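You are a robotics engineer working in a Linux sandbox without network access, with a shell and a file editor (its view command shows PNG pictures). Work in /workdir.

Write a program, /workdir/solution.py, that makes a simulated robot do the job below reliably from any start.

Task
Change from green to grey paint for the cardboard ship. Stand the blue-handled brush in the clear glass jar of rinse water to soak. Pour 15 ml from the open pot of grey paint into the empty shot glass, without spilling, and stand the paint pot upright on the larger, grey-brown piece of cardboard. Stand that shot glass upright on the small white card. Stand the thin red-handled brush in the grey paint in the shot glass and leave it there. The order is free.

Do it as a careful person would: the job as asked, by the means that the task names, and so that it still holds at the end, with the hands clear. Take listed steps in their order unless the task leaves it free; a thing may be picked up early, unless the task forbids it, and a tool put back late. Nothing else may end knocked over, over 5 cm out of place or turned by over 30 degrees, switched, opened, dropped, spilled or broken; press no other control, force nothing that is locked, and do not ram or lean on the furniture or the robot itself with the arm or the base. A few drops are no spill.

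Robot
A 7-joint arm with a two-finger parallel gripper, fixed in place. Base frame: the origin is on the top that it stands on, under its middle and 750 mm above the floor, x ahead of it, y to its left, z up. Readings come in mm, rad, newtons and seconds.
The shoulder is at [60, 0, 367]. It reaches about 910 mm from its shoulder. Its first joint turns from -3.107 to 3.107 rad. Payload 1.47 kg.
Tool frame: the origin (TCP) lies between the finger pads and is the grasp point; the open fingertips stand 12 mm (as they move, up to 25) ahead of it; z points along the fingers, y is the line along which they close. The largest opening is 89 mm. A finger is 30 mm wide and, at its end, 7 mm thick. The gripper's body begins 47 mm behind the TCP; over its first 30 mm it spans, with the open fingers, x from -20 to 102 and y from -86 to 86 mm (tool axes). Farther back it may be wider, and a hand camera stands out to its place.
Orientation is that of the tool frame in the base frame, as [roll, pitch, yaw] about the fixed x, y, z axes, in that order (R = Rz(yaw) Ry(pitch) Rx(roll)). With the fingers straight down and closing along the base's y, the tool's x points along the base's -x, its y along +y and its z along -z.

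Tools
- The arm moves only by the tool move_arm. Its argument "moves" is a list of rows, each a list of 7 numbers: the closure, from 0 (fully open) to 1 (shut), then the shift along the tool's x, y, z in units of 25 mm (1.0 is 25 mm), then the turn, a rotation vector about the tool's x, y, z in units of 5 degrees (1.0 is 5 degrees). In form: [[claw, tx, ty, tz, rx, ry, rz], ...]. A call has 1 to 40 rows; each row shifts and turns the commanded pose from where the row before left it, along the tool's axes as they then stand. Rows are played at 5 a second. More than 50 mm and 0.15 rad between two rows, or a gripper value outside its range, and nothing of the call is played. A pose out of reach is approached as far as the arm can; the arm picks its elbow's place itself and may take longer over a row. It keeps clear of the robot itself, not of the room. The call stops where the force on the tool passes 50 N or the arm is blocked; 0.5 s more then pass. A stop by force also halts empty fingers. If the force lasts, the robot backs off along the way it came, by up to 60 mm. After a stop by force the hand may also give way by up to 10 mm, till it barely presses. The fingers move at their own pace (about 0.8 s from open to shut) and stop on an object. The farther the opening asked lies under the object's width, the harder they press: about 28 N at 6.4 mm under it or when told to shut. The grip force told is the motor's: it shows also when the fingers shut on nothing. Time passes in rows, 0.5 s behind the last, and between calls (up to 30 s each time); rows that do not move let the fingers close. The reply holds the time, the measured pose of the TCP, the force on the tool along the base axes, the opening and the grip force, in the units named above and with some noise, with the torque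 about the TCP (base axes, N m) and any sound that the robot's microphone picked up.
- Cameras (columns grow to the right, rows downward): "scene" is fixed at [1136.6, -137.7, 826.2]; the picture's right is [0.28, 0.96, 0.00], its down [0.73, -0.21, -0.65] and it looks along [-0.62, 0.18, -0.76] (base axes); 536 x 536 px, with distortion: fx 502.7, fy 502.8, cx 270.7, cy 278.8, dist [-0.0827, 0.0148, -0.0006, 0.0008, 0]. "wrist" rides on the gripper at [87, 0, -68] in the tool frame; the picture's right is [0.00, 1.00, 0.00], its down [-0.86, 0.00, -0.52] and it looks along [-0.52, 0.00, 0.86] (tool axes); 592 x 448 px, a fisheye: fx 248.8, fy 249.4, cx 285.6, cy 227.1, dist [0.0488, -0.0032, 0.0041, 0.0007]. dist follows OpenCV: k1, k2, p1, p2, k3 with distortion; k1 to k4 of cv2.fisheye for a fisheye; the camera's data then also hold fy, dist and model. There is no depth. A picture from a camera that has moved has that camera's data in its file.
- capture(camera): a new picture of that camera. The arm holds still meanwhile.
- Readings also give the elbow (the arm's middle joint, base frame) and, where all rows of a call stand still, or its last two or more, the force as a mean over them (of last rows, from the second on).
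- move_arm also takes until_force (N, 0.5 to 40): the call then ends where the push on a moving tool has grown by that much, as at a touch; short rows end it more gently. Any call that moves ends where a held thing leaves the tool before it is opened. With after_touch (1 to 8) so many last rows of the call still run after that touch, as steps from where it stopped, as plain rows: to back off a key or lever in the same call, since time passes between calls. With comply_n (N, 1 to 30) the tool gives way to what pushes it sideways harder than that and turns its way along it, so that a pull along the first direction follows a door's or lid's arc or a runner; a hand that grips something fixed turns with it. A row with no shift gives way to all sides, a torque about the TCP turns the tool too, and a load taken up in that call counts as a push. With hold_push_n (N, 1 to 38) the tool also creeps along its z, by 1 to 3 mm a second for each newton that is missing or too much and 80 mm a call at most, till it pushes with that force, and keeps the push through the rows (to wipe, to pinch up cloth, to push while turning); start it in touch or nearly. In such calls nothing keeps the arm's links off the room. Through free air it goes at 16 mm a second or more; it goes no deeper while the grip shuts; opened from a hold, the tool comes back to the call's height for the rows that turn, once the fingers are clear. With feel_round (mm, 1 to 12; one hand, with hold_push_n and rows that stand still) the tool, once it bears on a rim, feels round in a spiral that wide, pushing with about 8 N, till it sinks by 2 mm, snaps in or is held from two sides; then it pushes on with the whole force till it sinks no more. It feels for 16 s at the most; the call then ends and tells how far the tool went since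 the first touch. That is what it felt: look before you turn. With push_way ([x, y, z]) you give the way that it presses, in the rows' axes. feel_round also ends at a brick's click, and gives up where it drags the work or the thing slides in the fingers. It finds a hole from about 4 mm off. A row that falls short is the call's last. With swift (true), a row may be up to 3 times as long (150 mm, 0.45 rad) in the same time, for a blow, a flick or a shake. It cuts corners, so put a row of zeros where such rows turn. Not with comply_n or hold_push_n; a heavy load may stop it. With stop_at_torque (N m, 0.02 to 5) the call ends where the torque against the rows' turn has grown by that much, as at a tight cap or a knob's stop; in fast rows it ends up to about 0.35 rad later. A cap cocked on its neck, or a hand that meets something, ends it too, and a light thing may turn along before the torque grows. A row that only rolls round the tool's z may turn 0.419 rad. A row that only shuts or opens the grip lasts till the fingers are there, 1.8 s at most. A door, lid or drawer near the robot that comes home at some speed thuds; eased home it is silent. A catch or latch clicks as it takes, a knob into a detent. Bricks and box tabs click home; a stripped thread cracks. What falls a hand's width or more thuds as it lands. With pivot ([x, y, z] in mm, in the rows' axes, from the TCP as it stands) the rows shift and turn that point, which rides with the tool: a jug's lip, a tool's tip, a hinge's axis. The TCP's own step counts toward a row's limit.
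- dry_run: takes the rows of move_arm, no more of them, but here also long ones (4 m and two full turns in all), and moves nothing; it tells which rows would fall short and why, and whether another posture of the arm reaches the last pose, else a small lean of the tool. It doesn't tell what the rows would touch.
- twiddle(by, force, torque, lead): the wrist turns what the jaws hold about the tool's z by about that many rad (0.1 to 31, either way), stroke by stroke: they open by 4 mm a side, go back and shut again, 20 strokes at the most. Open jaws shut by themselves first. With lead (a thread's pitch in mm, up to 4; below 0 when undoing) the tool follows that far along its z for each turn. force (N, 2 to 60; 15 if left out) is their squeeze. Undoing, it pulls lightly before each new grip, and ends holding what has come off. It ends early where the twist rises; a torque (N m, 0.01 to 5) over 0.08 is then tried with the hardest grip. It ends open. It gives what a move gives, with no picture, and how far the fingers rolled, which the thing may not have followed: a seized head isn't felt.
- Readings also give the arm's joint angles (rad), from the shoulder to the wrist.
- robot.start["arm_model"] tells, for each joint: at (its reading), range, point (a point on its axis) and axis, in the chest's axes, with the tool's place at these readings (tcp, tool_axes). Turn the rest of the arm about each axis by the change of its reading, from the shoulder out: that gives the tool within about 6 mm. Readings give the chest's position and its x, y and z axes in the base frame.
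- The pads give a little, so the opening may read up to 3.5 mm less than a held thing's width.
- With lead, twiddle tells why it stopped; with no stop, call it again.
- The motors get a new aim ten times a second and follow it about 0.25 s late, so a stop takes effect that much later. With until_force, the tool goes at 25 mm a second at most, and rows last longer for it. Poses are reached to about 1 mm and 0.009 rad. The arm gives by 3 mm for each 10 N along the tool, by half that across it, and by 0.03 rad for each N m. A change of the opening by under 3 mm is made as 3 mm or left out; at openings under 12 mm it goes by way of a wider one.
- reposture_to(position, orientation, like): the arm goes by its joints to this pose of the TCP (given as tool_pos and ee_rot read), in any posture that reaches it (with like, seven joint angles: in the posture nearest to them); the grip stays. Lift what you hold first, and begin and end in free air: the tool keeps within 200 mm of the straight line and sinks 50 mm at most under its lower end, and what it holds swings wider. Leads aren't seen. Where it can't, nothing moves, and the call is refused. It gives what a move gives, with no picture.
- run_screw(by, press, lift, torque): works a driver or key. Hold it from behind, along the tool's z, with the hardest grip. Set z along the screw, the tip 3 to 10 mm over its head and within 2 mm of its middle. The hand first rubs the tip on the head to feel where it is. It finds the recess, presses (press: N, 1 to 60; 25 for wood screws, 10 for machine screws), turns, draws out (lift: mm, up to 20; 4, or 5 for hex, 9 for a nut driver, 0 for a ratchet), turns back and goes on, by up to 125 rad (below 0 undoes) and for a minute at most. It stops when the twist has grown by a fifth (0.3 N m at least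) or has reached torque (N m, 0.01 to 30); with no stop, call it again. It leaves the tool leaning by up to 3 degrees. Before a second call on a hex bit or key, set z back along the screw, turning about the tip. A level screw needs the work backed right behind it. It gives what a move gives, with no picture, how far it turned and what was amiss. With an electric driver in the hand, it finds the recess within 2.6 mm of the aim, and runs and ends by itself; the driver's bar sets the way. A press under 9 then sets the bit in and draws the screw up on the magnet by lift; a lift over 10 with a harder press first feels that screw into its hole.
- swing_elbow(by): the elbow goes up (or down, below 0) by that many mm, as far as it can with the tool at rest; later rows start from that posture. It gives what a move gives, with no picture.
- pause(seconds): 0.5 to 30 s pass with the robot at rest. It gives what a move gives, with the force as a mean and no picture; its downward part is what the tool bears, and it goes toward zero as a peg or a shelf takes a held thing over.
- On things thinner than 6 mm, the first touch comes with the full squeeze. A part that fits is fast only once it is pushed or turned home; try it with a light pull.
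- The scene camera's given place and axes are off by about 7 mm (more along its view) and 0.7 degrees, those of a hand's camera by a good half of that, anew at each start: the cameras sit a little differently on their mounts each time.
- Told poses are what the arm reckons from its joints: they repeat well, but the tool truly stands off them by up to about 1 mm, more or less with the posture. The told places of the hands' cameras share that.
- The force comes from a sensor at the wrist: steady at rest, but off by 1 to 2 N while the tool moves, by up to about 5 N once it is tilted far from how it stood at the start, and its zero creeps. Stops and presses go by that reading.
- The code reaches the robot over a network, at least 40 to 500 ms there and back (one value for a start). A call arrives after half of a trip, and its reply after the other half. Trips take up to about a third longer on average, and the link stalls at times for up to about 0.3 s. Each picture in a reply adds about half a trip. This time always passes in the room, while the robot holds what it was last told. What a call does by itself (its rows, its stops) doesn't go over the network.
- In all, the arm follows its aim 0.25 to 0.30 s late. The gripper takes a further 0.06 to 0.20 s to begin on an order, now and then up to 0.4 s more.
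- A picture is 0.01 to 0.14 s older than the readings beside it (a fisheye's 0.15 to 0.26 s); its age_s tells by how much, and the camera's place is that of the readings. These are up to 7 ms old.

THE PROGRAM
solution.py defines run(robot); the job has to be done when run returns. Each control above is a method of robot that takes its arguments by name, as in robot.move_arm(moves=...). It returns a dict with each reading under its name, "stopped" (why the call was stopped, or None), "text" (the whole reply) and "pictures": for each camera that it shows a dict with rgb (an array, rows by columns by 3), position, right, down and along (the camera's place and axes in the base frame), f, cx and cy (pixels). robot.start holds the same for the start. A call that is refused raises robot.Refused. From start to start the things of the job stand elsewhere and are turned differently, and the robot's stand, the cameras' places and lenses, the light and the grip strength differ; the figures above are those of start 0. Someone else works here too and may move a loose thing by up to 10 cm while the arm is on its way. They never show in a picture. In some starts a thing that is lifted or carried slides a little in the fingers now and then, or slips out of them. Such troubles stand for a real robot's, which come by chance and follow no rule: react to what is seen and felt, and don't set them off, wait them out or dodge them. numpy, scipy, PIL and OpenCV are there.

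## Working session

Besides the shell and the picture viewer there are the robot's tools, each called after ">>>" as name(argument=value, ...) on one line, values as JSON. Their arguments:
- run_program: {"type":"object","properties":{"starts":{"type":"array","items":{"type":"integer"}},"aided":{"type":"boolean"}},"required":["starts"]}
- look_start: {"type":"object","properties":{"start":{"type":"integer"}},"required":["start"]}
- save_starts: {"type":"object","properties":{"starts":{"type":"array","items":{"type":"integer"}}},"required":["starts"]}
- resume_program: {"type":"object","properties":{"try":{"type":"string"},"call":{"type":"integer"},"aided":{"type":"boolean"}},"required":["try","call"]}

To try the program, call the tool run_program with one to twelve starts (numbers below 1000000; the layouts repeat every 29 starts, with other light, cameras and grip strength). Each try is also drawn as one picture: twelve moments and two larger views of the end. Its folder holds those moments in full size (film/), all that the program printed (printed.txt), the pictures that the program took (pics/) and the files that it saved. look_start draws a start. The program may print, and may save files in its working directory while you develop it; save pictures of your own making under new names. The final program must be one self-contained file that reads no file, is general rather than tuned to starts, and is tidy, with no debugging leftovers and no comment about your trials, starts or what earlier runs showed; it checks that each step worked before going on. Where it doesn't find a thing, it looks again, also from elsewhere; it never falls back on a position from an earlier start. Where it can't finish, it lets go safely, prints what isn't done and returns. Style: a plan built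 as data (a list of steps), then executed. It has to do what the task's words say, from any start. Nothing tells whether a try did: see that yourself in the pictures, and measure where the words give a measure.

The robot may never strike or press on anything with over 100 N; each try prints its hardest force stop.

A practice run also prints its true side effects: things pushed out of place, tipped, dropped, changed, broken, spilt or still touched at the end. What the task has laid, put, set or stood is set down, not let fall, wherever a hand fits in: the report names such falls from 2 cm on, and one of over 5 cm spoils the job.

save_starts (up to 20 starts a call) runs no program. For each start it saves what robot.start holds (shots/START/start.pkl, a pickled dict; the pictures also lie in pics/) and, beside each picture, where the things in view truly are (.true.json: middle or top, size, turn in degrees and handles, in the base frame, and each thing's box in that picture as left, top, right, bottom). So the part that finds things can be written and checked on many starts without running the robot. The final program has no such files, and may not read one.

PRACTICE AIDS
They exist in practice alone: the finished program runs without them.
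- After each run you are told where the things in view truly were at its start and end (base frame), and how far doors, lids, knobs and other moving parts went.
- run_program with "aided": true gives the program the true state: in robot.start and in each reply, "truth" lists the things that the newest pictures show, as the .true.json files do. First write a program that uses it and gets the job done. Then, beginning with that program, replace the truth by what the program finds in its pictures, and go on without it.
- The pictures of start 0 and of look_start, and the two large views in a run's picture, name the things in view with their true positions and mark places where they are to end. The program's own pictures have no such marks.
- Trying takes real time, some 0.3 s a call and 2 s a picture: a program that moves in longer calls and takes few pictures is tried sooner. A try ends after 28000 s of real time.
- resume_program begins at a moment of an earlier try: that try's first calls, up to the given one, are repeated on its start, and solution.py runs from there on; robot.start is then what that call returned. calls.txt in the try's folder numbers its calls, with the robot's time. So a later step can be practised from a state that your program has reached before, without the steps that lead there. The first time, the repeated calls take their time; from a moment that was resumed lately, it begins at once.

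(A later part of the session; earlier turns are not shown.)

```bash
cd /workdir/dev; wc -l head.py parts/*.py devlog.py; cat mk.sh; cat parts/70_job.py
```

```text
   29 head.py
   52 parts/05_things.py
   59 parts/10_geometry.py
   69 parts/20_view.py
   23 parts/25_calib.py
  182 parts/30_find.py
   28 parts/35_level.py
  192 parts/40_arm.py
   32 parts/45_survey.py
  135 parts/50_desk.py
  329 parts/60_plan.py
   55 parts/62_seat.py
  371 parts/70_job.py
   45 devlog.py
 1601 total
cd /workdir; cat dev/head.py dev/parts/*.py > dev/lib0.py; cat dev/lib0.py $1 dev/devlog.py > solution.py
# ---------------------------------------------------------------- the steps

def shifted(thing, before, after):
    """How far the farthest part of a thing has come."""
    distance = np.linalg.norm((after.centre - before.centre)[:2])
    if isinstance(thing, Vessel):
        return distance
    folds = 2 if isinstance(thing, Sheet) else 1
    return distance + thing.length / 2 * abs(wrap(folds * (after.heading - before.heading))) / folds


def dip(peak, hold):
    """The pot's tilts, row by row: from its rest briskly to near the peak, slowly up to it, and back after the hold."""
    return np.r_[np.linspace(REST, peak - 12, 2 + int((peak - 12 - REST) / 5))[1:], peak - np.arange(10, -1, -2),
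                 [peak] * round(5 * hold), np.linspace(peak, REST, 2 + int((peak - REST) / 6))[1:]]


class Job:
    """The steps of the job. Each raises Trouble where it did not work, and may then be run again."""

    def __init__(self, robot):
        self.arm, self.desk, self.planner, self.way = Arm(robot), None, None, None
        self.grip = self.first_grip = None      # how the load sits now, and how it was taken
        self.firm = True                        # whether it was last seen near where it was taken
        self.surveys, self.poured, self.tilt = 0, 0.0, FIRST_TILT

    # ------------------------------------------------------------ looking

    def survey(self):
        self.arm.open_to(OPENING)
        self.surveys += 1
        return survey(self.arm, (0, 9, -9)[(self.surveys - 1) % 3] * DEG)

    def find_things(self):
        views, heading = self.survey()
        self.desk = Desk(views, heading)
        self.planner = Planner(self.arm, self.desk)
        for thing in THINGS:
            self.desk.note(thing, find(thing, views, Sighting(polar(430, heading, 0), 0.0, 0.0), 520, 2.0, self.desk.may_hold))
        print('  scores', [round(self.desk.places[thing].score, 2) for thing in THINGS])
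        for thing in THINGS:
            if self.desk.places[thing].score < SURE:
                self.search(thing)

    def look(self):
        """Takes a picture, and learns from it of free room and of how the load sits in the hand."""
        view = self.arm.look()
        self.desk.carve(view)
        if self.grip:
            if not self.loaded():
                raise Trouble(f"the {self.grip.thing.name} is not in the hand")
            grip, score = (seat_vessel if isinstance(self.grip.thing, Vessel) else seat_brush)(view, self.first_grip)
            self.grip = grip if score > 0.1 else self.grip
            self.firm = score > 0.1 and np.linalg.norm(grip.foot - self.first_grip.foot) < grip.thing.play
            print('  seat', (grip.foot - self.first_grip.foot).round(1), round(score, 2), self.arm.width, DEVG(self))
        return view

    def spot(self, thing, views, half=115, slack=0):
        """Notes where the pictures show the thing, if farther than slack from its known place; tells whether they do."""
        known = self.desk.places[thing]
        place = find(thing, views, known, half, 1.5 if half < 200 else 2.0, self.desk.may_hold)
        print('  spot', thing.name, round(place.score, 2), round(shifted(thing, known, place), 1), DEV(thing, place))
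        shift = shifted(thing, known, place)
        if place.score >= SURE and (shift >= slack or known.score < SURE):
            self.desk.note(thing, place)
        return place.score >= SURE or (known.score >= SURE and shift < 7 and place.score >= SURE / 2)

    def search(self, thing):
        """Looks for a thing from above, from one side after another, and with an empty hand all over the desk."""
        centre, views = self.desk.places[thing].centre, []
        for aside in (0, 90, -90):
            self.travel(self.planner.viewpoint(centre + aside * level(bearing(centre) + np.pi / 2), self.grip))
            views.append(self.look())
            if self.spot(thing, views, 280 if isinstance(thing, Brush) else 130):
                return
        if not self.grip:
            self.travel(self.planner.viewpoint(self.desk.centre + 130 * UP, None))
            if self.spot(thing, self.survey()[0], 700):
                return
        raise Trouble(f"the {thing.name} is not in sight")

    # ------------------------------------------------------------ moving, taking and leaving things

    def travel(self, way):
        print('  way', round(way.cost), round(min(way.gap, 99)), way.q.round(1), end=' ')
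        if way.cost >= UNREACHED:
            raise Setback("the place is out of the arm's reach")
        self.way = way
        self.arm.travel(self.planner.route(way, self.grip), way.start)
        print(np.abs(self.arm.q - way.q).max().round(2))

    def come_to(self, thing, plan, slack=0):
        """Goes to the start of a planned way and looks; plans anew until the thing is where the plan has it."""
        for _ in range(4):
            way = plan()
            if way.cost >= UNREACHED:
                self.search(thing)
                way = plan()
            before = self.desk.places[thing]
            self.travel(way)
            if not self.spot(thing, [self.look()], slack=slack):
                self.search(thing)
            elif shifted(thing, before, self.desk.places[thing]) < 20:
                return way
        raise Trouble(f"the {thing.name} is not where the hand expects it")

    def holds(self, thing):
        return self.grip is not None and self.grip.thing is thing

    def loaded(self):
        """Whether the opening fits the thing that the hand should hold."""
        return abs(self.arm.width - 2 * self.grip.thing.radius) < 3.5

    def need_firm(self):
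        if not self.firm:
            raise Trouble(f"the {self.grip.thing.name} has slid in the fingers")

    def take(self, thing, *uses):
        """Picks a thing up, with a grip that suits what is to be done with it."""
        if self.holds(thing):
            return
        if self.grip:
            self.put_back()
        arm, places, grip = self.arm, self.desk.places, None

        def plan():
            nonlocal grip
            grip = self.planner.grip(thing, *uses)[0]
            return self.planner.pick(grip)

        arm.open_to(thing.gape)
        if places[thing].score < SURE:
            self.search(thing)
            arm.open_to(thing.gape)
        way = self.come_to(thing, plan)
        poses = only(pick_ways(grip, places[thing], way.choice))
        p, frame = poses[-1]
        if isinstance(thing, Vessel):
            before = places[thing]
            arm.go(p - 60 * frame[:, 2], step=25)
            if not self.spot(thing, [self.look()], slack=5) or places[thing] is not before:
                arm.follow(poses[:1])
                raise Trouble(f"the {thing.name} has moved")
            arm.go(p, step=15, until_force=8)
        else:
            arm.follow(poses[:-1] + [(p + 8 * UP, frame)], step=30, until_force=8)
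            touched = arm.touch(p - 6 * UP, 5)
            print('  touch', touched, (arm.p - p).round(1), arm.width)
            sink = (thing.gape / 2 - thing.radius) * abs(frame[2, 1])
            arm.attempt([(at(p, min(arm.p[2] - sink, p[2] + 2) - 0.7), frame)])
        arm.open_to(0)
        self.grip, self.first_grip, self.firm = grip, grip, True
        print('  grip', arm.width, (arm.p - p).round(1), DEVG(self), round(grip.cost))
        if not self.loaded():
            self.let_go(thing.gape)
            arm.follow(poses[:1], step=25)
            raise Trouble(f"the fingers did not close on the {thing.name}")
        arm.go(arm.aim[0] + 25 * UP, step=8)
        self.look()
        self.need_firm()

    def let_go(self, opening):
        self.arm.open_to(opening)
        self.grip = None

    def lower(self, p, frame):
        """Lowers the load until it meets what is under it, about at the pose, lets it go and backs away."""
        arm, grip = self.arm, self.grip
        arm.go(p + 18 * UP, frame, step=20)
        touched = arm.touch(p - 15 * UP, 3)
        print('  touch', touched, (arm.p - p).round(1), DEVG(self))
        if not touched or not self.loaded():
            raise Trouble(f"the {grip.thing.name} did not come to rest")
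        if isinstance(grip.thing, Vessel):
            self.desk.note(grip.thing, Sighting(arm.p + arm.frame @ grip.foot, 0.0, 1.0))
        self.let_go(grip.thing.gape)
        arm.go(arm.p - 120 * frame[:, 2], step=25)

    def set_down(self, spot, way):
        """Stands the vessel in the hand on a spot, from the start of a way there, and sees where it stands."""
        vessel = self.grip.thing
        _, over, _, down = only(place_ways(self.grip, spot, way.choice))
        self.arm.go(*over, step=25)
        self.lower(*down)
        view = self.look()
        if not self.spot(vessel, [view]):
            self.search(vessel)
        return view

    def put_back(self):
        """Returns the load to where it was taken from."""
        thing = self.grip.thing
        grip = self.grip if isinstance(thing, Vessel) else self.first_grip
        way = self.planner.pick(grip)
        self.travel(way)
        p, frame = only(pick_ways(grip, self.desk.places[thing], way.choice))[-1]
        self.arm.go(p + 60 * UP, step=25)
        self.lower(p, frame)

    # ------------------------------------------------------------ the steps of the plan

    def ready_glass(self):
        """Moves the shot glass to a free spot if it cannot well be poured into where it stands."""
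        spot = self.planner.pouring_place(grips(POT)[1])
        if spot is not self.desk.places[GLASS] or self.holds(GLASS):
            self.take(GLASS, lambda grip: self.planner.place(grip, spot))
            way = self.planner.place(self.grip, spot)
            self.travel(way)
            self.look()
            self.set_down(spot, way)

    def gauge(self):
        """Sees how much paint is in the glass under the pot's lip."""
        before, view = self.desk.places[GLASS], self.look()
        if not self.spot(GLASS, [view], 20) or shifted(GLASS, before, self.desk.places[GLASS]) > 8:
            raise Trouble("the shot glass has moved")
        height, score = paint_level(view, self.desk.places[GLASS].centre)
        if score > 0.13:
            self.poured = millilitres(height)
        elif self.poured > 6:
            raise Trouble("the paint in the shot glass is not in sight")
        print('  poured', round(self.tilt, 1), round(self.poured, 1), round(score, 2))
        return self.poured

    def pour(self, amount):
        """Tips the pot again and again, each time farther and for less long, and gauges the paint in between."""
        arm, places = self.arm, self.desk.places
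        self.ready_glass()
        self.tilt = max(self.tilt - 7, FIRST_TILT)
        self.take(POT, lambda grip: self.planner.pour(grip, places[GLASS]),
                  lambda grip: self.planner.place(grip, places[CARDBOARD], CARDBOARD))
        heading = self.come_to(GLASS, lambda: self.planner.pour(self.grip, places[GLASS])).choice[0, 0]

        def tilted(angles):
            return [pour_pose(self.grip, places[GLASS], heading, angle * DEG) for angle in angles]

        arm.follow(tilted([0]), step=25)
        try:
            arm.follow(tilted(np.linspace(0, REST, 8)))
            while (missing := amount - self.gauge()) > DOSES[0, 0]:
                self.need_firm()
                hold, step, lead = (np.interp(missing, DOSES[:, 0], column) for column in DOSES.T[1:])
                self.tilt += step
                beyond = max(self.tilt + lead - STEEPEST, 0)
                if beyond > 20:
                    raise Trouble("no more paint comes from the pot")
                arm.follow(tilted(dip(self.tilt + lead - beyond, hold + 0.15 * beyond)))
        finally:
            now = np.arccos(min(1, arm.frame[2] @ self.grip.axes[:, 2])) / DEG
            arm.attempt(tilted(np.linspace(now, 0, 2 + int(now / 6))[1:]))

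    def stand_on(self, vessel, sheet):
        places = self.desk.places

        def plan(grip):
            return self.planner.place(grip, places[sheet], sheet)

        if self.grip or outside(sheet, places[sheet], places[vessel].centre) > -vessel.radius:
            self.take(vessel, plan)
            way = self.come_to(sheet, lambda: plan(self.grip))
            view = self.set_down(Sighting(at(places[sheet].centre, sheet.top), 0.0, 1.0), way)
            if not self.spot(sheet, [view], slack=12):
                self.search(sheet)
        print('  inside', outside(sheet, places[sheet], places[vessel].centre).round(1))
        if outside(sheet, places[sheet], places[vessel].centre) > -vessel.radius:
            raise Trouble(f"the {vessel.name} does not stand well on the {sheet.name}")

    def stand_in(self, brush, vessel):
        arm, places = self.arm, self.desk.places
        self.take(brush, lambda grip: self.planner.stand(grip, vessel))
        way = self.come_to(vessel, lambda: self.planner.stand(self.grip, vessel), slack=7)

        def poses():
            return only(stand_ways(self.grip, vessel, places[vessel], way.choice))[1:]

        self.need_firm()
        arm.go(*poses()[0], step=25)
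        self.look()
        self.need_firm()
        over, inside, leant, away = poses()
        touched = (arm.attempt([over, (inside[0] + 20 * UP, inside[1])], step=12, until_force=3)
                   and arm.touch(inside[0] - 14 * UP, 2.5))
        early = arm.p[2] - inside[0][2]
        print('  touch', touched, (arm.p - inside[0]).round(1), DEVG(self))
        if not (touched and self.loaded()):
            self.firm = False
            arm.follow([over], step=15)
            raise Trouble(f"the {brush.name} did not meet the floor of the {vessel.name}")
        lift = (early + 2) * UP
        arm.follow([(inside[0] + lift, inside[1]), (leant[0] + lift, leant[1])], swing=0.05)
        self.let_go(RELEASE)
        self.desk.stand(brush, resting(brush, vessel, places[vessel], way.choice[0, 1]))
        arm.go(away[0] + lift, step=20)
        if not stands_in(self.look(), brush, vessel, places[vessel]):
            self.travel(self.planner.viewpoint(places[vessel].centre + vessel.top * UP, None))
            if not stands_in(self.look(), brush, vessel, places[vessel]):
                self.desk.lose(brush, places[vessel].centre)
                raise Trouble(f"the {brush.name} does not stand in the {vessel.name}")

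    def withdraw(self):
        self.travel(self.planner.viewpoint(polar(480, bearing(self.arm.p), 150), None))

    # ------------------------------------------------------------ trying, and giving up

    def recover(self):
        """After trouble: notes a load that is gone, and puts down one that has slid far."""
        if self.way:
            self.planner.failed.append(self.way.start[0])
        if self.grip:
            self.arm.open_to(0)
            if not self.loaded():
                self.desk.lose(self.grip.thing, self.arm.p)
                self.grip = None
            elif not self.firm:
                self.put_back()

    def carry_out(self, action, *arguments):
        """Tries a step until it has worked; tells whether it has."""
        failures = 0
        while failures < ATTEMPTS:
            try:
                if failures:
                    self.recover()
                action(self, *arguments)
                return True
            except (Trouble, self.arm.robot.Refused) as trouble:
                print(f"  {trouble}")
                failures += ATTEMPTS // 2 if isinstance(trouble, Setback) else 1
        return False

    def give_up(self):
        """Puts down what the hand holds."""
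        if self.grip:
            self.put_back()


@dataclass(frozen=True)
class Step:
    label: str
    action: object
    arguments: tuple = ()
    needs: tuple = ()       # the steps that have to be done before it


FINDING = Step("find the things on the desk", Job.find_things)
POURING = Step("pour 15 ml of grey paint into the shot glass", Job.pour, (15.0,), (FINDING,))
SERVING = Step("stand the shot glass on the white card", Job.stand_on, (GLASS, CARD), (POURING,))
PLAN = [
    FINDING,
    POURING,
    Step("stand the paint pot on the cardboard", Job.stand_on, (POT, CARDBOARD), (POURING,)),
    SERVING,
    Step("stand the blue brush in the rinse jar", Job.stand_in, (BLUE, JAR), (FINDING,)),
    Step("stand the red brush in the shot glass", Job.stand_in, (RED, GLASS), (SERVING,)),
    Step("take the hand away", Job.withdraw, (), (FINDING,)),
]


def run(robot):
    job, done = Job(robot), []
    for step in PLAN:
        if all(need in done for need in step.needs):
            print(step.label)
            if job.carry_out(step.action, *step.arguments):
                done.append(step)
            elif not job.carry_out(Job.give_up):
                break
    for step in PLAN:
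        if step not in done:
            print(f"NOT DONE: {step.label}")
    print(f"About {job.poured:.1f} ml of grey paint are in the shot glass.")
```

```bash
cd /workdir/dev; cat head.py parts/05_things.py parts/10_geometry.py parts/20_view.py parts/25_calib.py parts/30_find.py parts/35_level.py
```

```text
from dataclasses import dataclass, replace

import cv2
import numpy as np
from scipy import ndimage, optimize
from scipy.spatial import cKDTree
from scipy.spatial.transform import Rotation
DEG = np.pi / 180
UP = np.array([0.0, 0.0, 1.0])
SHOULDER = np.array([60.0, 0.0, 367.0])
OPENING = 89.0
MOUNT = np.array([87.0, 0.0, -68.0])
SURVEY_HEIGHT = 305.0
CELL = 7.0
STAND = (-160, -130, 60), (150, 255, 125)
REACH = 649.0                               # of the wrist, from the shoulder
PAD = 15.0                                  # half the width of a finger
LIP = 17.5                                  # radius of the pot's pouring edge
PAST = 4.0                                  # how far the lip is held past the middle of the glass
STEEP = 12 * DEG                            # the lean of a brush on its way into a vessel
RELEASE = 50.0                              # the opening that lets a standing brush go
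SURE = 0.3                                  # the least score of a sighting that is trusted
UNREACHED = 1000.0                          # the cost of a way that the arm cannot follow
ATTEMPTS = 10
REST, FIRST_TILT, STEEPEST = 35, 50, 90     # tilts of the pot over the glass, in degrees
DOSES = np.array([                          # ml missing, hold (s), tilt added, and more of it for so short a hold
    (0.75, 0.0, 0.7, 7.3), (1.5, 0.0, 1.3, 7.3), (3.5, 0.4, 2.5, 5.0), (6.5, 1.4, 4.5, 2.0), (12.0, 3.0, 10.0, 0.0)])


# ---------------------------------------------------------------- the things of the job (mm)

@dataclass(frozen=True, eq=False)
class Vessel:
    name: str
    radius: float       # widest outer radius
    top: float          # height of the rim
    rim: float          # radius of the line that the rim shows in a picture
    mouth: float        # inner radius at the rim
    floor: float        # height of the inner floor
    floor_radius: float
    gape: float = 80.0  # the opening with which the hand comes to it
    play: float = 9.0   # how far it may slide in the fingers before it is taken anew


@dataclass(frozen=True)
class Sheet:
    name: str
    length: float
    width: float
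    top: float


@dataclass(frozen=True)
class Brush:
    name: str
    length: float
    head: float         # bristles and ferrule
    radius: float
    channel: int        # the colour of the handle: 0 red, 2 blue
    pinches: tuple      # where it may be taken, from the tip
    gape: float = 24.0
    play: float = 16.0


POT = Vessel("grey paint pot", 22.0, 50.0, 17.8, 17.0, 2.0, 20.0)
GLASS = Vessel("shot glass", 21.3, 50.0, 19.3, 18.6, 8.0, 14.25)
JAR = Vessel("rinse jar", 32.0, 85.0, 27.5, 26.0, 4.0, 27.0)
CARDBOARD = Sheet("cardboard", 150.0, 90.0, 3.0)
CARD = Sheet("white card", 110.0, 70.0, 2.0)
RED = Brush("red brush", 188.0, 51.0, 3.0, 0, (100, 113, 128, 150))
BLUE = Brush("blue brush", 253.0, 51.0, 4.0, 2, (140, 155))
THINGS = (CARD, CARDBOARD, POT, JAR, GLASS, RED, BLUE)


@dataclass
class Sighting:
    centre: np.ndarray  # on the desk
    heading: float      # of a sheet's long side, or towards a brush's bristles
    score: float


# ---------------------------------------------------------------- geometry

def unit(v):
    return v / np.linalg.norm(v, axis=-1, keepdims=True)


def turn(vector):
    """Rotation matrices of rotation vectors."""
    vector = np.asarray(vector, float)
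    return Rotation.from_rotvec(vector.reshape(-1, 3)).as_matrix().reshape(vector.shape + (3,))


def turn_between(a, b):
    """Rotation vectors, in base axes, that take the orientations a to b."""
    m = b @ np.swapaxes(a, -1, -2)
    return Rotation.from_matrix(m.reshape(-1, 3, 3)).as_rotvec().reshape(m.shape[:-1])


def wrap(angle):
    return (angle + np.pi) % (2 * np.pi) - np.pi


def level(heading):
    """Horizontal unit vectors."""
    heading = np.asarray(heading, float)
    return np.stack([np.cos(heading), np.sin(heading), np.zeros_like(heading)], -1)


def at(xy, z):
    return np.array([xy[0], xy[1], z], float)


def bearing(p):
    """Direction of a place as seen from the shoulder."""
    return np.arctan2(p[..., 1] - SHOULDER[1], p[..., 0] - SHOULDER[0])


def span(p):
    """Horizontal distance of a place from the shoulder."""
    return np.hypot(p[..., 0] - SHOULDER[0], p[..., 1] - SHOULDER[1])


def polar(radius, heading, z):
    return at(SHOULDER, z) + np.asarray(radius)[..., None] * level(heading)


def facing(heading, pitch):
    """Tool orientation that points along heading, pitch below level, with the camera on top."""
    heading, pitch = np.broadcast_arrays(np.asarray(heading, float), np.asarray(pitch, float))
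    s, c = np.sin(pitch)[..., None], np.cos(pitch)[..., None]
    x, z = s * level(heading) + c * UP, c * level(heading) - s * UP
    return np.stack([x, np.cross(z, x), z], -1)


def fingertip(width):
    """How far the fingertips stand ahead of the TCP."""
    return np.interp(width, [0, 22, 44, 67, OPENING], [25, 24.5, 22.5, 18.5, 12])


# ---------------------------------------------------------------- pictures

class View:
    """A picture together with the camera that took it."""

    def __init__(self, picture, p, frame, width, mount):
        self.p, self.frame, self.width = p, frame, width
        self.rgb = np.asarray(picture["rgb"], np.float32)
        u, _, v = np.linalg.svd(np.array([picture["right"], picture["down"], picture["along"]], float))
        self.axes = u @ v
        self.focus = np.array([picture["f"], picture.get("fy", picture["f"])])
        self.middle = np.array([picture["cx"], picture["cy"]])
        self.dist = np.array(picture["dist"], float)
        self.log = np.log(cv2.GaussianBlur(self.rgb, (0, 0), 0.7) + 8)
        red, green, blue = np.moveaxis(self.log, -1, 0)
        yellow = green - blue - 0.6 * np.abs(red - green - 0.1)
        plain = (yellow > 0.22) & (green > 3.5)
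        self.wood = yellow / (np.percentile(yellow[plain], 60) if plain.sum() > 500 else 0.36)
        self.wood_shade = np.median(self.rgb[plain, 1]) if plain.sum() > 500 else 130.0
        self.green, self.red = green - np.maximum(red, blue), red - np.maximum(green, blue)
        self.seat(mount)

    def project(self, points):
        q = (np.asarray(points, float) - self.place) @ self.axes.T
        r = np.hypot(q[..., 0], q[..., 1]) + 1e-9
        t = np.arctan2(r, q[..., 2])
        gain = t * np.polyval([*self.dist[3::-1], 1], t * t) / r
        uv = q[..., :2] * gain[..., None] * self.focus + self.middle
        uv[t > 1.1] = -1000
        return uv

    def hide(self, low, high):
        """Marks a box, given in the tool's axes, as blocking the sight."""
        ticks = [np.linspace(a, b, 6) for a, b in zip(low, high)]
        uv = self.project(self.p + np.stack(np.meshgrid(*ticks), -1).reshape(-1, 3) @ self.frame.T)
        uv = uv[uv[:, 0] > -999]
        if len(uv) > 2:
            cv2.fillConvexPoly(self.clear, cv2.convexHull(uv.round().astype(np.int32)), 0)

    def seat(self, mount):
        """Sets the camera's place on the hand, and masks the hand in the picture."""
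        self.place = self.p + self.frame @ mount
        self.clear = np.ones(self.rgb.shape[:2], np.float32)
        self.clear[int(self.project([self.p + self.frame @ (22, 0, -40.5)])[0, 1]):] = 0
        half, tip = self.width / 2, fingertip(self.width)
        for s in (1, -1):
            self.hide((-17, s * (half - 1), tip - 38), (17, s * (half + 12), tip + 2))
            self.hide((-18, s * half, tip - 60), (20, s * (half + 24), tip - 34))
            self.hide((-16, s * half, tip - 75), (20, s * (half + 45), tip - 54))

    def read(self, points, *layers):
        """The layers' values at points in space, followed by where those points are in sight."""
        uv = self.project(points).astype(np.float32)
        shape, count = uv.shape[:-1], uv.size // 2
        flat = np.resize(uv, (-(-count // 1024), 1024, 2))
        values = []
        for layer in layers + (self.clear,):
            taken = cv2.remap(layer, flat, None, cv2.INTER_LINEAR)
            values.append(taken.reshape((-1,) + layer.shape[2:])[:count].reshape(shape + layer.shape[2:]))
        return (*values[:-1], values[-1] > 0.99)


def lattice(centre, half, step, z):
    """A square of points at one height; rows run along x and columns along y."""
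    ticks = np.arange(-half, half + step / 2, step)
    x, y = np.meshgrid(centre[0] + ticks, centre[1] + ticks, indexing="ij")
    return np.stack([x, y, np.full_like(x, z)], -1)


def camera_mount(views):
    """Where the camera truly sits in the tool frame, from the outline of the open fingers."""
    view = views[-1]
    bright = np.minimum(np.max([view.rgb.mean(2) for view in views], 0), np.float32(90))
    edge, outward, half = [], [], view.width / 2 + 0.7
    for s in (1, -1):
        for run_, normal in (([(x, s * half, 12) for x in np.linspace(-12, 11, 12)], (0, -0.7 * s, 0.7)),
                             ([(-15, s * half, z) for z in np.linspace(-16, 9, 12)], (-0.7, -0.7 * s, 0)),
                             ([(15, s * (half + y), 12) for y in np.linspace(3, 5.5, 8)], (0.7, 0, 0.7)),
                             ([(15, s * (half + 7), z) for z in np.linspace(1, 9, 6)], (0.7, 0.7 * s, 0))):
            edge += run_
            outward += [normal] * len(run_)
    edge, outward = view.p + np.array(edge) @ view.frame.T, np.array(outward) @ view.frame.T
    best = np.zeros(3)
    for step, count, gap in ((1.5, 9, 1.5), (0.5, 4, 0.7), (0.15, 5, 0.4)):
        ticks = step * np.arange(-count, count + 1)
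        shifts = best + np.stack(np.meshgrid(ticks, ticks, ticks), -1).reshape(-1, 3)
        seen = edge - (shifts @ view.axes)[:, None]
        contrast = view.read(seen + gap * outward, bright)[0] - view.read(seen - gap * outward, bright)[0]
        best = shifts[np.argmax(contrast.mean(1))]
    return (view.place + best @ view.axes - view.p) @ view.frame


# ---------------------------------------------------------------- finding things

def disc(radius):
    size = 2 * max(1, int(round(radius))) + 1
    return cv2.getStructuringElement(cv2.MORPH_ELLIPSE, (size, size))


def ring_kernel(radius, step):
    ticks = step * np.arange(-int(radius / step) - 2, int(radius / step) + 3)
    kernel = np.maximum(0, 1 - np.abs(np.hypot(ticks[:, None], ticks) - radius) / step)
    return (kernel / kernel.sum()).astype(np.float32)


def smear(image, kernel):
    return cv2.filter2D(np.asarray(image, np.float32), -1, kernel, borderType=cv2.BORDER_CONSTANT)


def ramp(value, low, high):
    return np.clip((value - low) / (high - low), 0, 1)


def fuse(views, grid, evidence, reach=480):
    """The mean over the views of evidence(view, grid) -> (values, seen); near views count more."""
    total, weights = np.zeros((2,) + grid.shape[:2], np.float32)
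    for view in views:
        distance = np.linalg.norm(grid[..., :2] - view.place[:2], axis=-1)
        near = distance < reach
        if near.sum() < 100:
            continue
        box = ndimage.find_objects(near.astype(np.int8))[0]
        values, seen = evidence(view, grid[box])
        weight = seen * np.maximum(1 - distance[box] / reach, 0)
        total[box] += weight * values
        weights[box] += weight
    return total / np.maximum(weights, 0.3), weights > 0.1


def vessel_evidence(thing, step, slack):
    """Scores places by a thin rim of the vessel's size, bright for the pot and dark for glass, and by what is under it."""
    def evidence(view, grid):
        shade, seen = view.read(grid + thing.top * UP, view.log[..., 1].copy())
        hat = cv2.MORPH_TOPHAT if thing is POT else cv2.MORPH_BLACKHAT
        line = ramp(cv2.morphologyEx(shade, hat, disc(4.5 / step)), 0.03, 0.22) * seen
        on, inside, outside = (ring_kernel(thing.rim + d, step) for d in (0, -6, 7))
        shown = smear(seen, on)
        rim = smear(line, on) / np.maximum(shown, 0.5) - 0.5 * (smear(line, inside) + smear(line, outside))
        rim = cv2.dilate(rim, disc(slack / step))
        green, red, wood, _ = view.read(grid + 0.4 * thing.top * UP, view.green, view.red, view.wood)
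        core = disc(0.45 * thing.radius / step) / disc(0.45 * thing.radius / step).sum()
        if thing is POT:
            body = smear(ramp(wood, 0.6, 0.3) * ramp(green, 0.2, 0.08) * ramp(red, 0.5, 0.3), core) ** 2
        elif thing is GLASS:
            capped = view.read(grid + thing.top * UP, view.red)[0]
            body = smear(ramp(green, 0.3, 0.15) * ramp(capped, 0.5, 0.35), core) ** 2
        else:
            body = smear(ramp(green, -0.08, 0.06), core)
        lit = smear(ramp(shade - np.log(view.wood_shade + 8), -1.2, -0.8) * seen, outside) / np.maximum(smear(seen, outside), 0.3)
        return np.maximum(rim, 0) * body * lit ** 2, shown > 0.55
    return evidence


def rim_contrast(thing, view, shade, centres, around):
    """How clearly a rim shows around each of the centres."""
    sign = 1 if thing is POT else -1
    (on, seen), (inner, _), (outer, clear) = (view.read(centres[:, None] + (thing.rim + d) * around, shade) for d in (0, -2.2, 2.4))
    line = np.minimum(sign * (on - inner), sign * (on - outer) + 0.1)
    return (np.clip(line, 0, 0.7) * (seen & clear)).mean(1)


def centre_rim(thing, view, centre):
    """The rim's centre from one near picture, to a fraction of a millimetre."""
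    shade, around = np.log(view.rgb.mean(2) + 25), level(np.arange(0, 360, 6) * DEG)
    for step, count in ((0.7, 6), (0.15, 5)):
        centres = lattice(centre, step * count, step, centre[2]).reshape(-1, 3)
        centre = centres[np.argmax(rim_contrast(thing, view, shade, centres + thing.top * UP, around))]
    return centre


def find_vessel(thing, views, known, half, step, may_hold):
    grid = lattice(known.centre, half + 2 * thing.radius, step, known.centre[2])
    score = fuse(views, grid, vessel_evidence(thing, step, 4 if len(views) > 1 else 1))[0] * may_hold(thing, grid)
    score = cv2.GaussianBlur(score, (0, 0), 0.7)
    best = np.unravel_index(np.argmax(score), score.shape)
    return Sighting(centre_rim(thing, views[0], grid[best]) if len(views) == 1 else grid[best], 0.0, float(score[best]))


def box_kernel(length, width, heading, step):
    reach = int(np.hypot(length, width) / 2 / step) + 1
    ticks = step * np.arange(-reach, reach + 1)
    along = ticks[:, None] * np.cos(heading) + ticks * np.sin(heading)
    across = ticks * np.cos(heading) - ticks[:, None] * np.sin(heading)
    return np.maximum(np.abs(along) - length / 2, np.abs(across) - width / 2)


def find_sheet(thing, views, known, half, step, may_hold):
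    """A rectangle of the sheet's size that is plain and not wood, with wood around it."""
    step = 2.25 * step
    grid = lattice(known.centre, half + thing.length / 2, step, thing.top)

    def woody(view, points):
        wood, seen = view.read(points, view.wood)
        return ramp(wood, 0.15, 0.6), seen

    def papery(view, points):
        log, wood, seen = view.read(points, view.log, view.wood)
        rough = cv2.morphologyEx(log[..., 1], cv2.MORPH_GRADIENT, disc(1))
        pale = log[..., 1] - np.log(view.wood_shade + 8)
        tone = ramp(pale, -0.05, 0.15) if thing is CARD else ramp(pale, 0.45, 0.25) * ramp(pale, -1.3, -0.9)
        return ramp(wood, 0.6, 0.3) * ramp(rough, 0.22, 0.1) * tone, seen

    (wood, seen), (paper, _) = fuse(views, grid, woody), fuse(views, grid, papery)
    best, possible = Sighting(known.centre, 0.0, -1.0), may_hold(thing, grid)
    for heading in np.arange(0, 180, 5) * DEG:
        outside = box_kernel(thing.length + 24, thing.width + 24, heading, step) + 12
        parts = [part / part.sum() for part in (outside < -4, (outside > -9) & (outside < 0), (outside > 0) & (outside < 9))]
        filled = smear(paper, parts[0]) / np.maximum(smear(seen, parts[0]), 0.7)
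        border = (smear(wood, parts[2]) / np.maximum(smear(seen, parts[2]), 0.6)
                  - smear(wood, parts[1]) / np.maximum(smear(seen, parts[1]), 0.6))
        score = filled * border * possible
        peak = np.unravel_index(np.argmax(score), score.shape)
        if score[peak] > best.score:
            best = Sighting(at(grid[peak], 0), heading, float(score[peak]))
    return best


def handle_hue(thing, view):
    """How far the colour of the brush's handle stands out over the other two."""
    return view.log[..., thing.channel] - np.maximum(view.log[..., 1], view.log[..., 2 - thing.channel])


def find_brush(thing, views, known, half, step, may_hold):
    """A thin line of the handle's colour and length, with the head at one end and nothing at the other."""
    grid = lattice(known.centre, half + thing.length / 2, step, thing.radius)

    def coloured(view, points):
        tint, sight = view.read(points, ramp(handle_hue(thing, view), 0.25, 0.6))
        return cv2.dilate(tint, disc(1)) if len(views) > 1 else tint, sight

    def darker(view, points):
        log, wood, sight = view.read(points, view.log, view.wood)
        dark = cv2.morphologyEx(log[..., 1], cv2.MORPH_BLACKHAT, disc(9 / step))
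        plain = cv2.morphologyEx(wood, cv2.MORPH_BLACKHAT, disc(9 / step))
        return np.maximum(ramp(dark, 0.15, 0.45), ramp(plain, 0.15, 0.5)), sight

    (colour, seen), (head, _) = fuse(views, grid, coloured), fuse(views, grid, darker)

    def sample(layer, points):
        return ndimage.map_coordinates(layer, np.moveaxis((points - grid[0, 0])[..., :2] / step, -1, 0), order=1)

    thin = colour - cv2.morphologyEx(colour, cv2.MORPH_OPEN, disc(10 / step))
    labels, _ = ndimage.label((thin > 0.3) & may_hold(thing, grid), np.ones((3, 3)))
    best = Sighting(known.centre, 0.0, 0.0)
    for label in np.flatnonzero(np.bincount(labels.ravel()) * step ** 2 > 100)[1:]:
        points = grid[labels == label]
        for _ in range(3):
            middle = points.mean(0)
            axis = np.linalg.svd(points - middle, full_matrices=False)[2][0]
            offsets = grid - middle
            beside = np.abs(offsets @ np.cross(UP, axis)) < thing.radius + 3
            points = grid[beside & (thin > 0.3) & (np.abs(offsets @ axis) < thing.length - thing.head)]
        for way in (axis, -axis):
            along = np.arange(-thing.length - 20, thing.length + 20, 1.0)
            line = middle + along[:, None] * way
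            handle, length = int(thing.length - thing.head), int(thing.length)
            on = sample(seen.astype(np.float32), line)
            tint, mark = sample(thin, line), sample(head, line) * (1 - sample(colour, line))
            fit = (np.correlate((2 * tint - 0.8) * on, np.r_[-np.ones(10), np.ones(handle), -np.ones(length - handle + 10)])
                   + np.correlate(2 * mark * on, np.r_[-np.ones(10), np.zeros(handle), np.ones(length - handle), -np.ones(10)]))
            first = int(np.argmax(fit))
            reversed_ = known.score >= SURE and way @ level(known.heading) < 0
            score = fit[first] / (1.2 * handle + 2.8 * thing.head + 16) - 0.35 * reversed_
            if score > best.score and tint[first + 10:first + 10 + handle].mean() > 0.35:
                best = Sighting(at(line[first + 10] + (thing.length - 1) / 2 * way, 0), np.arctan2(way[1], way[0]), score)
    return best


def find(thing, views, known, half, step, may_hold):
    """The best sighting of the thing within half of where it is known or thought to be."""
    finder = {Vessel: find_vessel, Sheet: find_sheet, Brush: find_brush}[type(thing)]
    return finder(thing, views, known, half, step, may_hold)


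# ---------------------------------------------------------------- the paint in the glass

def bore(z):
    """The inner radius of the glass at a height."""
    return np.interp(z, (GLASS.floor, GLASS.top), (GLASS.floor_radius, GLASS.mouth))


def millilitres(z):
    low, high = GLASS.floor_radius, bore(z)
    return np.pi / 3000 * (z - GLASS.floor) * (low * low + low * high + high * high)


def paint_level(view, centre):
    """The height at which a disc as wide as the glass best fits the grey seen through its mouth, and how well."""
    heights = np.arange(GLASS.floor + 2, GLASS.top - 3, 0.25)
    shifts = lattice((0, 0), 0.6, 0.3, 0).reshape(-1, 1, 1, 3)
    around = level(np.arange(0, 360, 5) * DEG)
    edge = centre + shifts + heights[:, None, None] * UP + (bore(heights) - 0.3)[:, None, None] * around
    sight = view.place - edge
    through = edge + sight * ((centre[2] + GLASS.top - edge[..., 2]) / sight[..., 2])[..., None] - centre
    grey = (view.rgb[..., 2] - view.rgb[..., 0]) / (cv2.blur(view.rgb.mean(2), (9, 9)) + 10)
    (inner, _), (outer, seen) = (view.read(edge + d * around, cv2.GaussianBlur(grey, (0, 0), 0.6)) for d in (-0.7, 0.7))
    seen &= np.hypot(through[..., 0], through[..., 1]) < GLASS.mouth - 2
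    score = ((inner - outer) * seen).sum(-1) / np.maximum(seen.sum(-1), 20) * (1 - 0.25 * (shifts[..., 0, :] ** 2).sum(-1))
    best = np.unravel_index(np.argmax(score), score.shape)
    return heights[best[1]], score[best]
```

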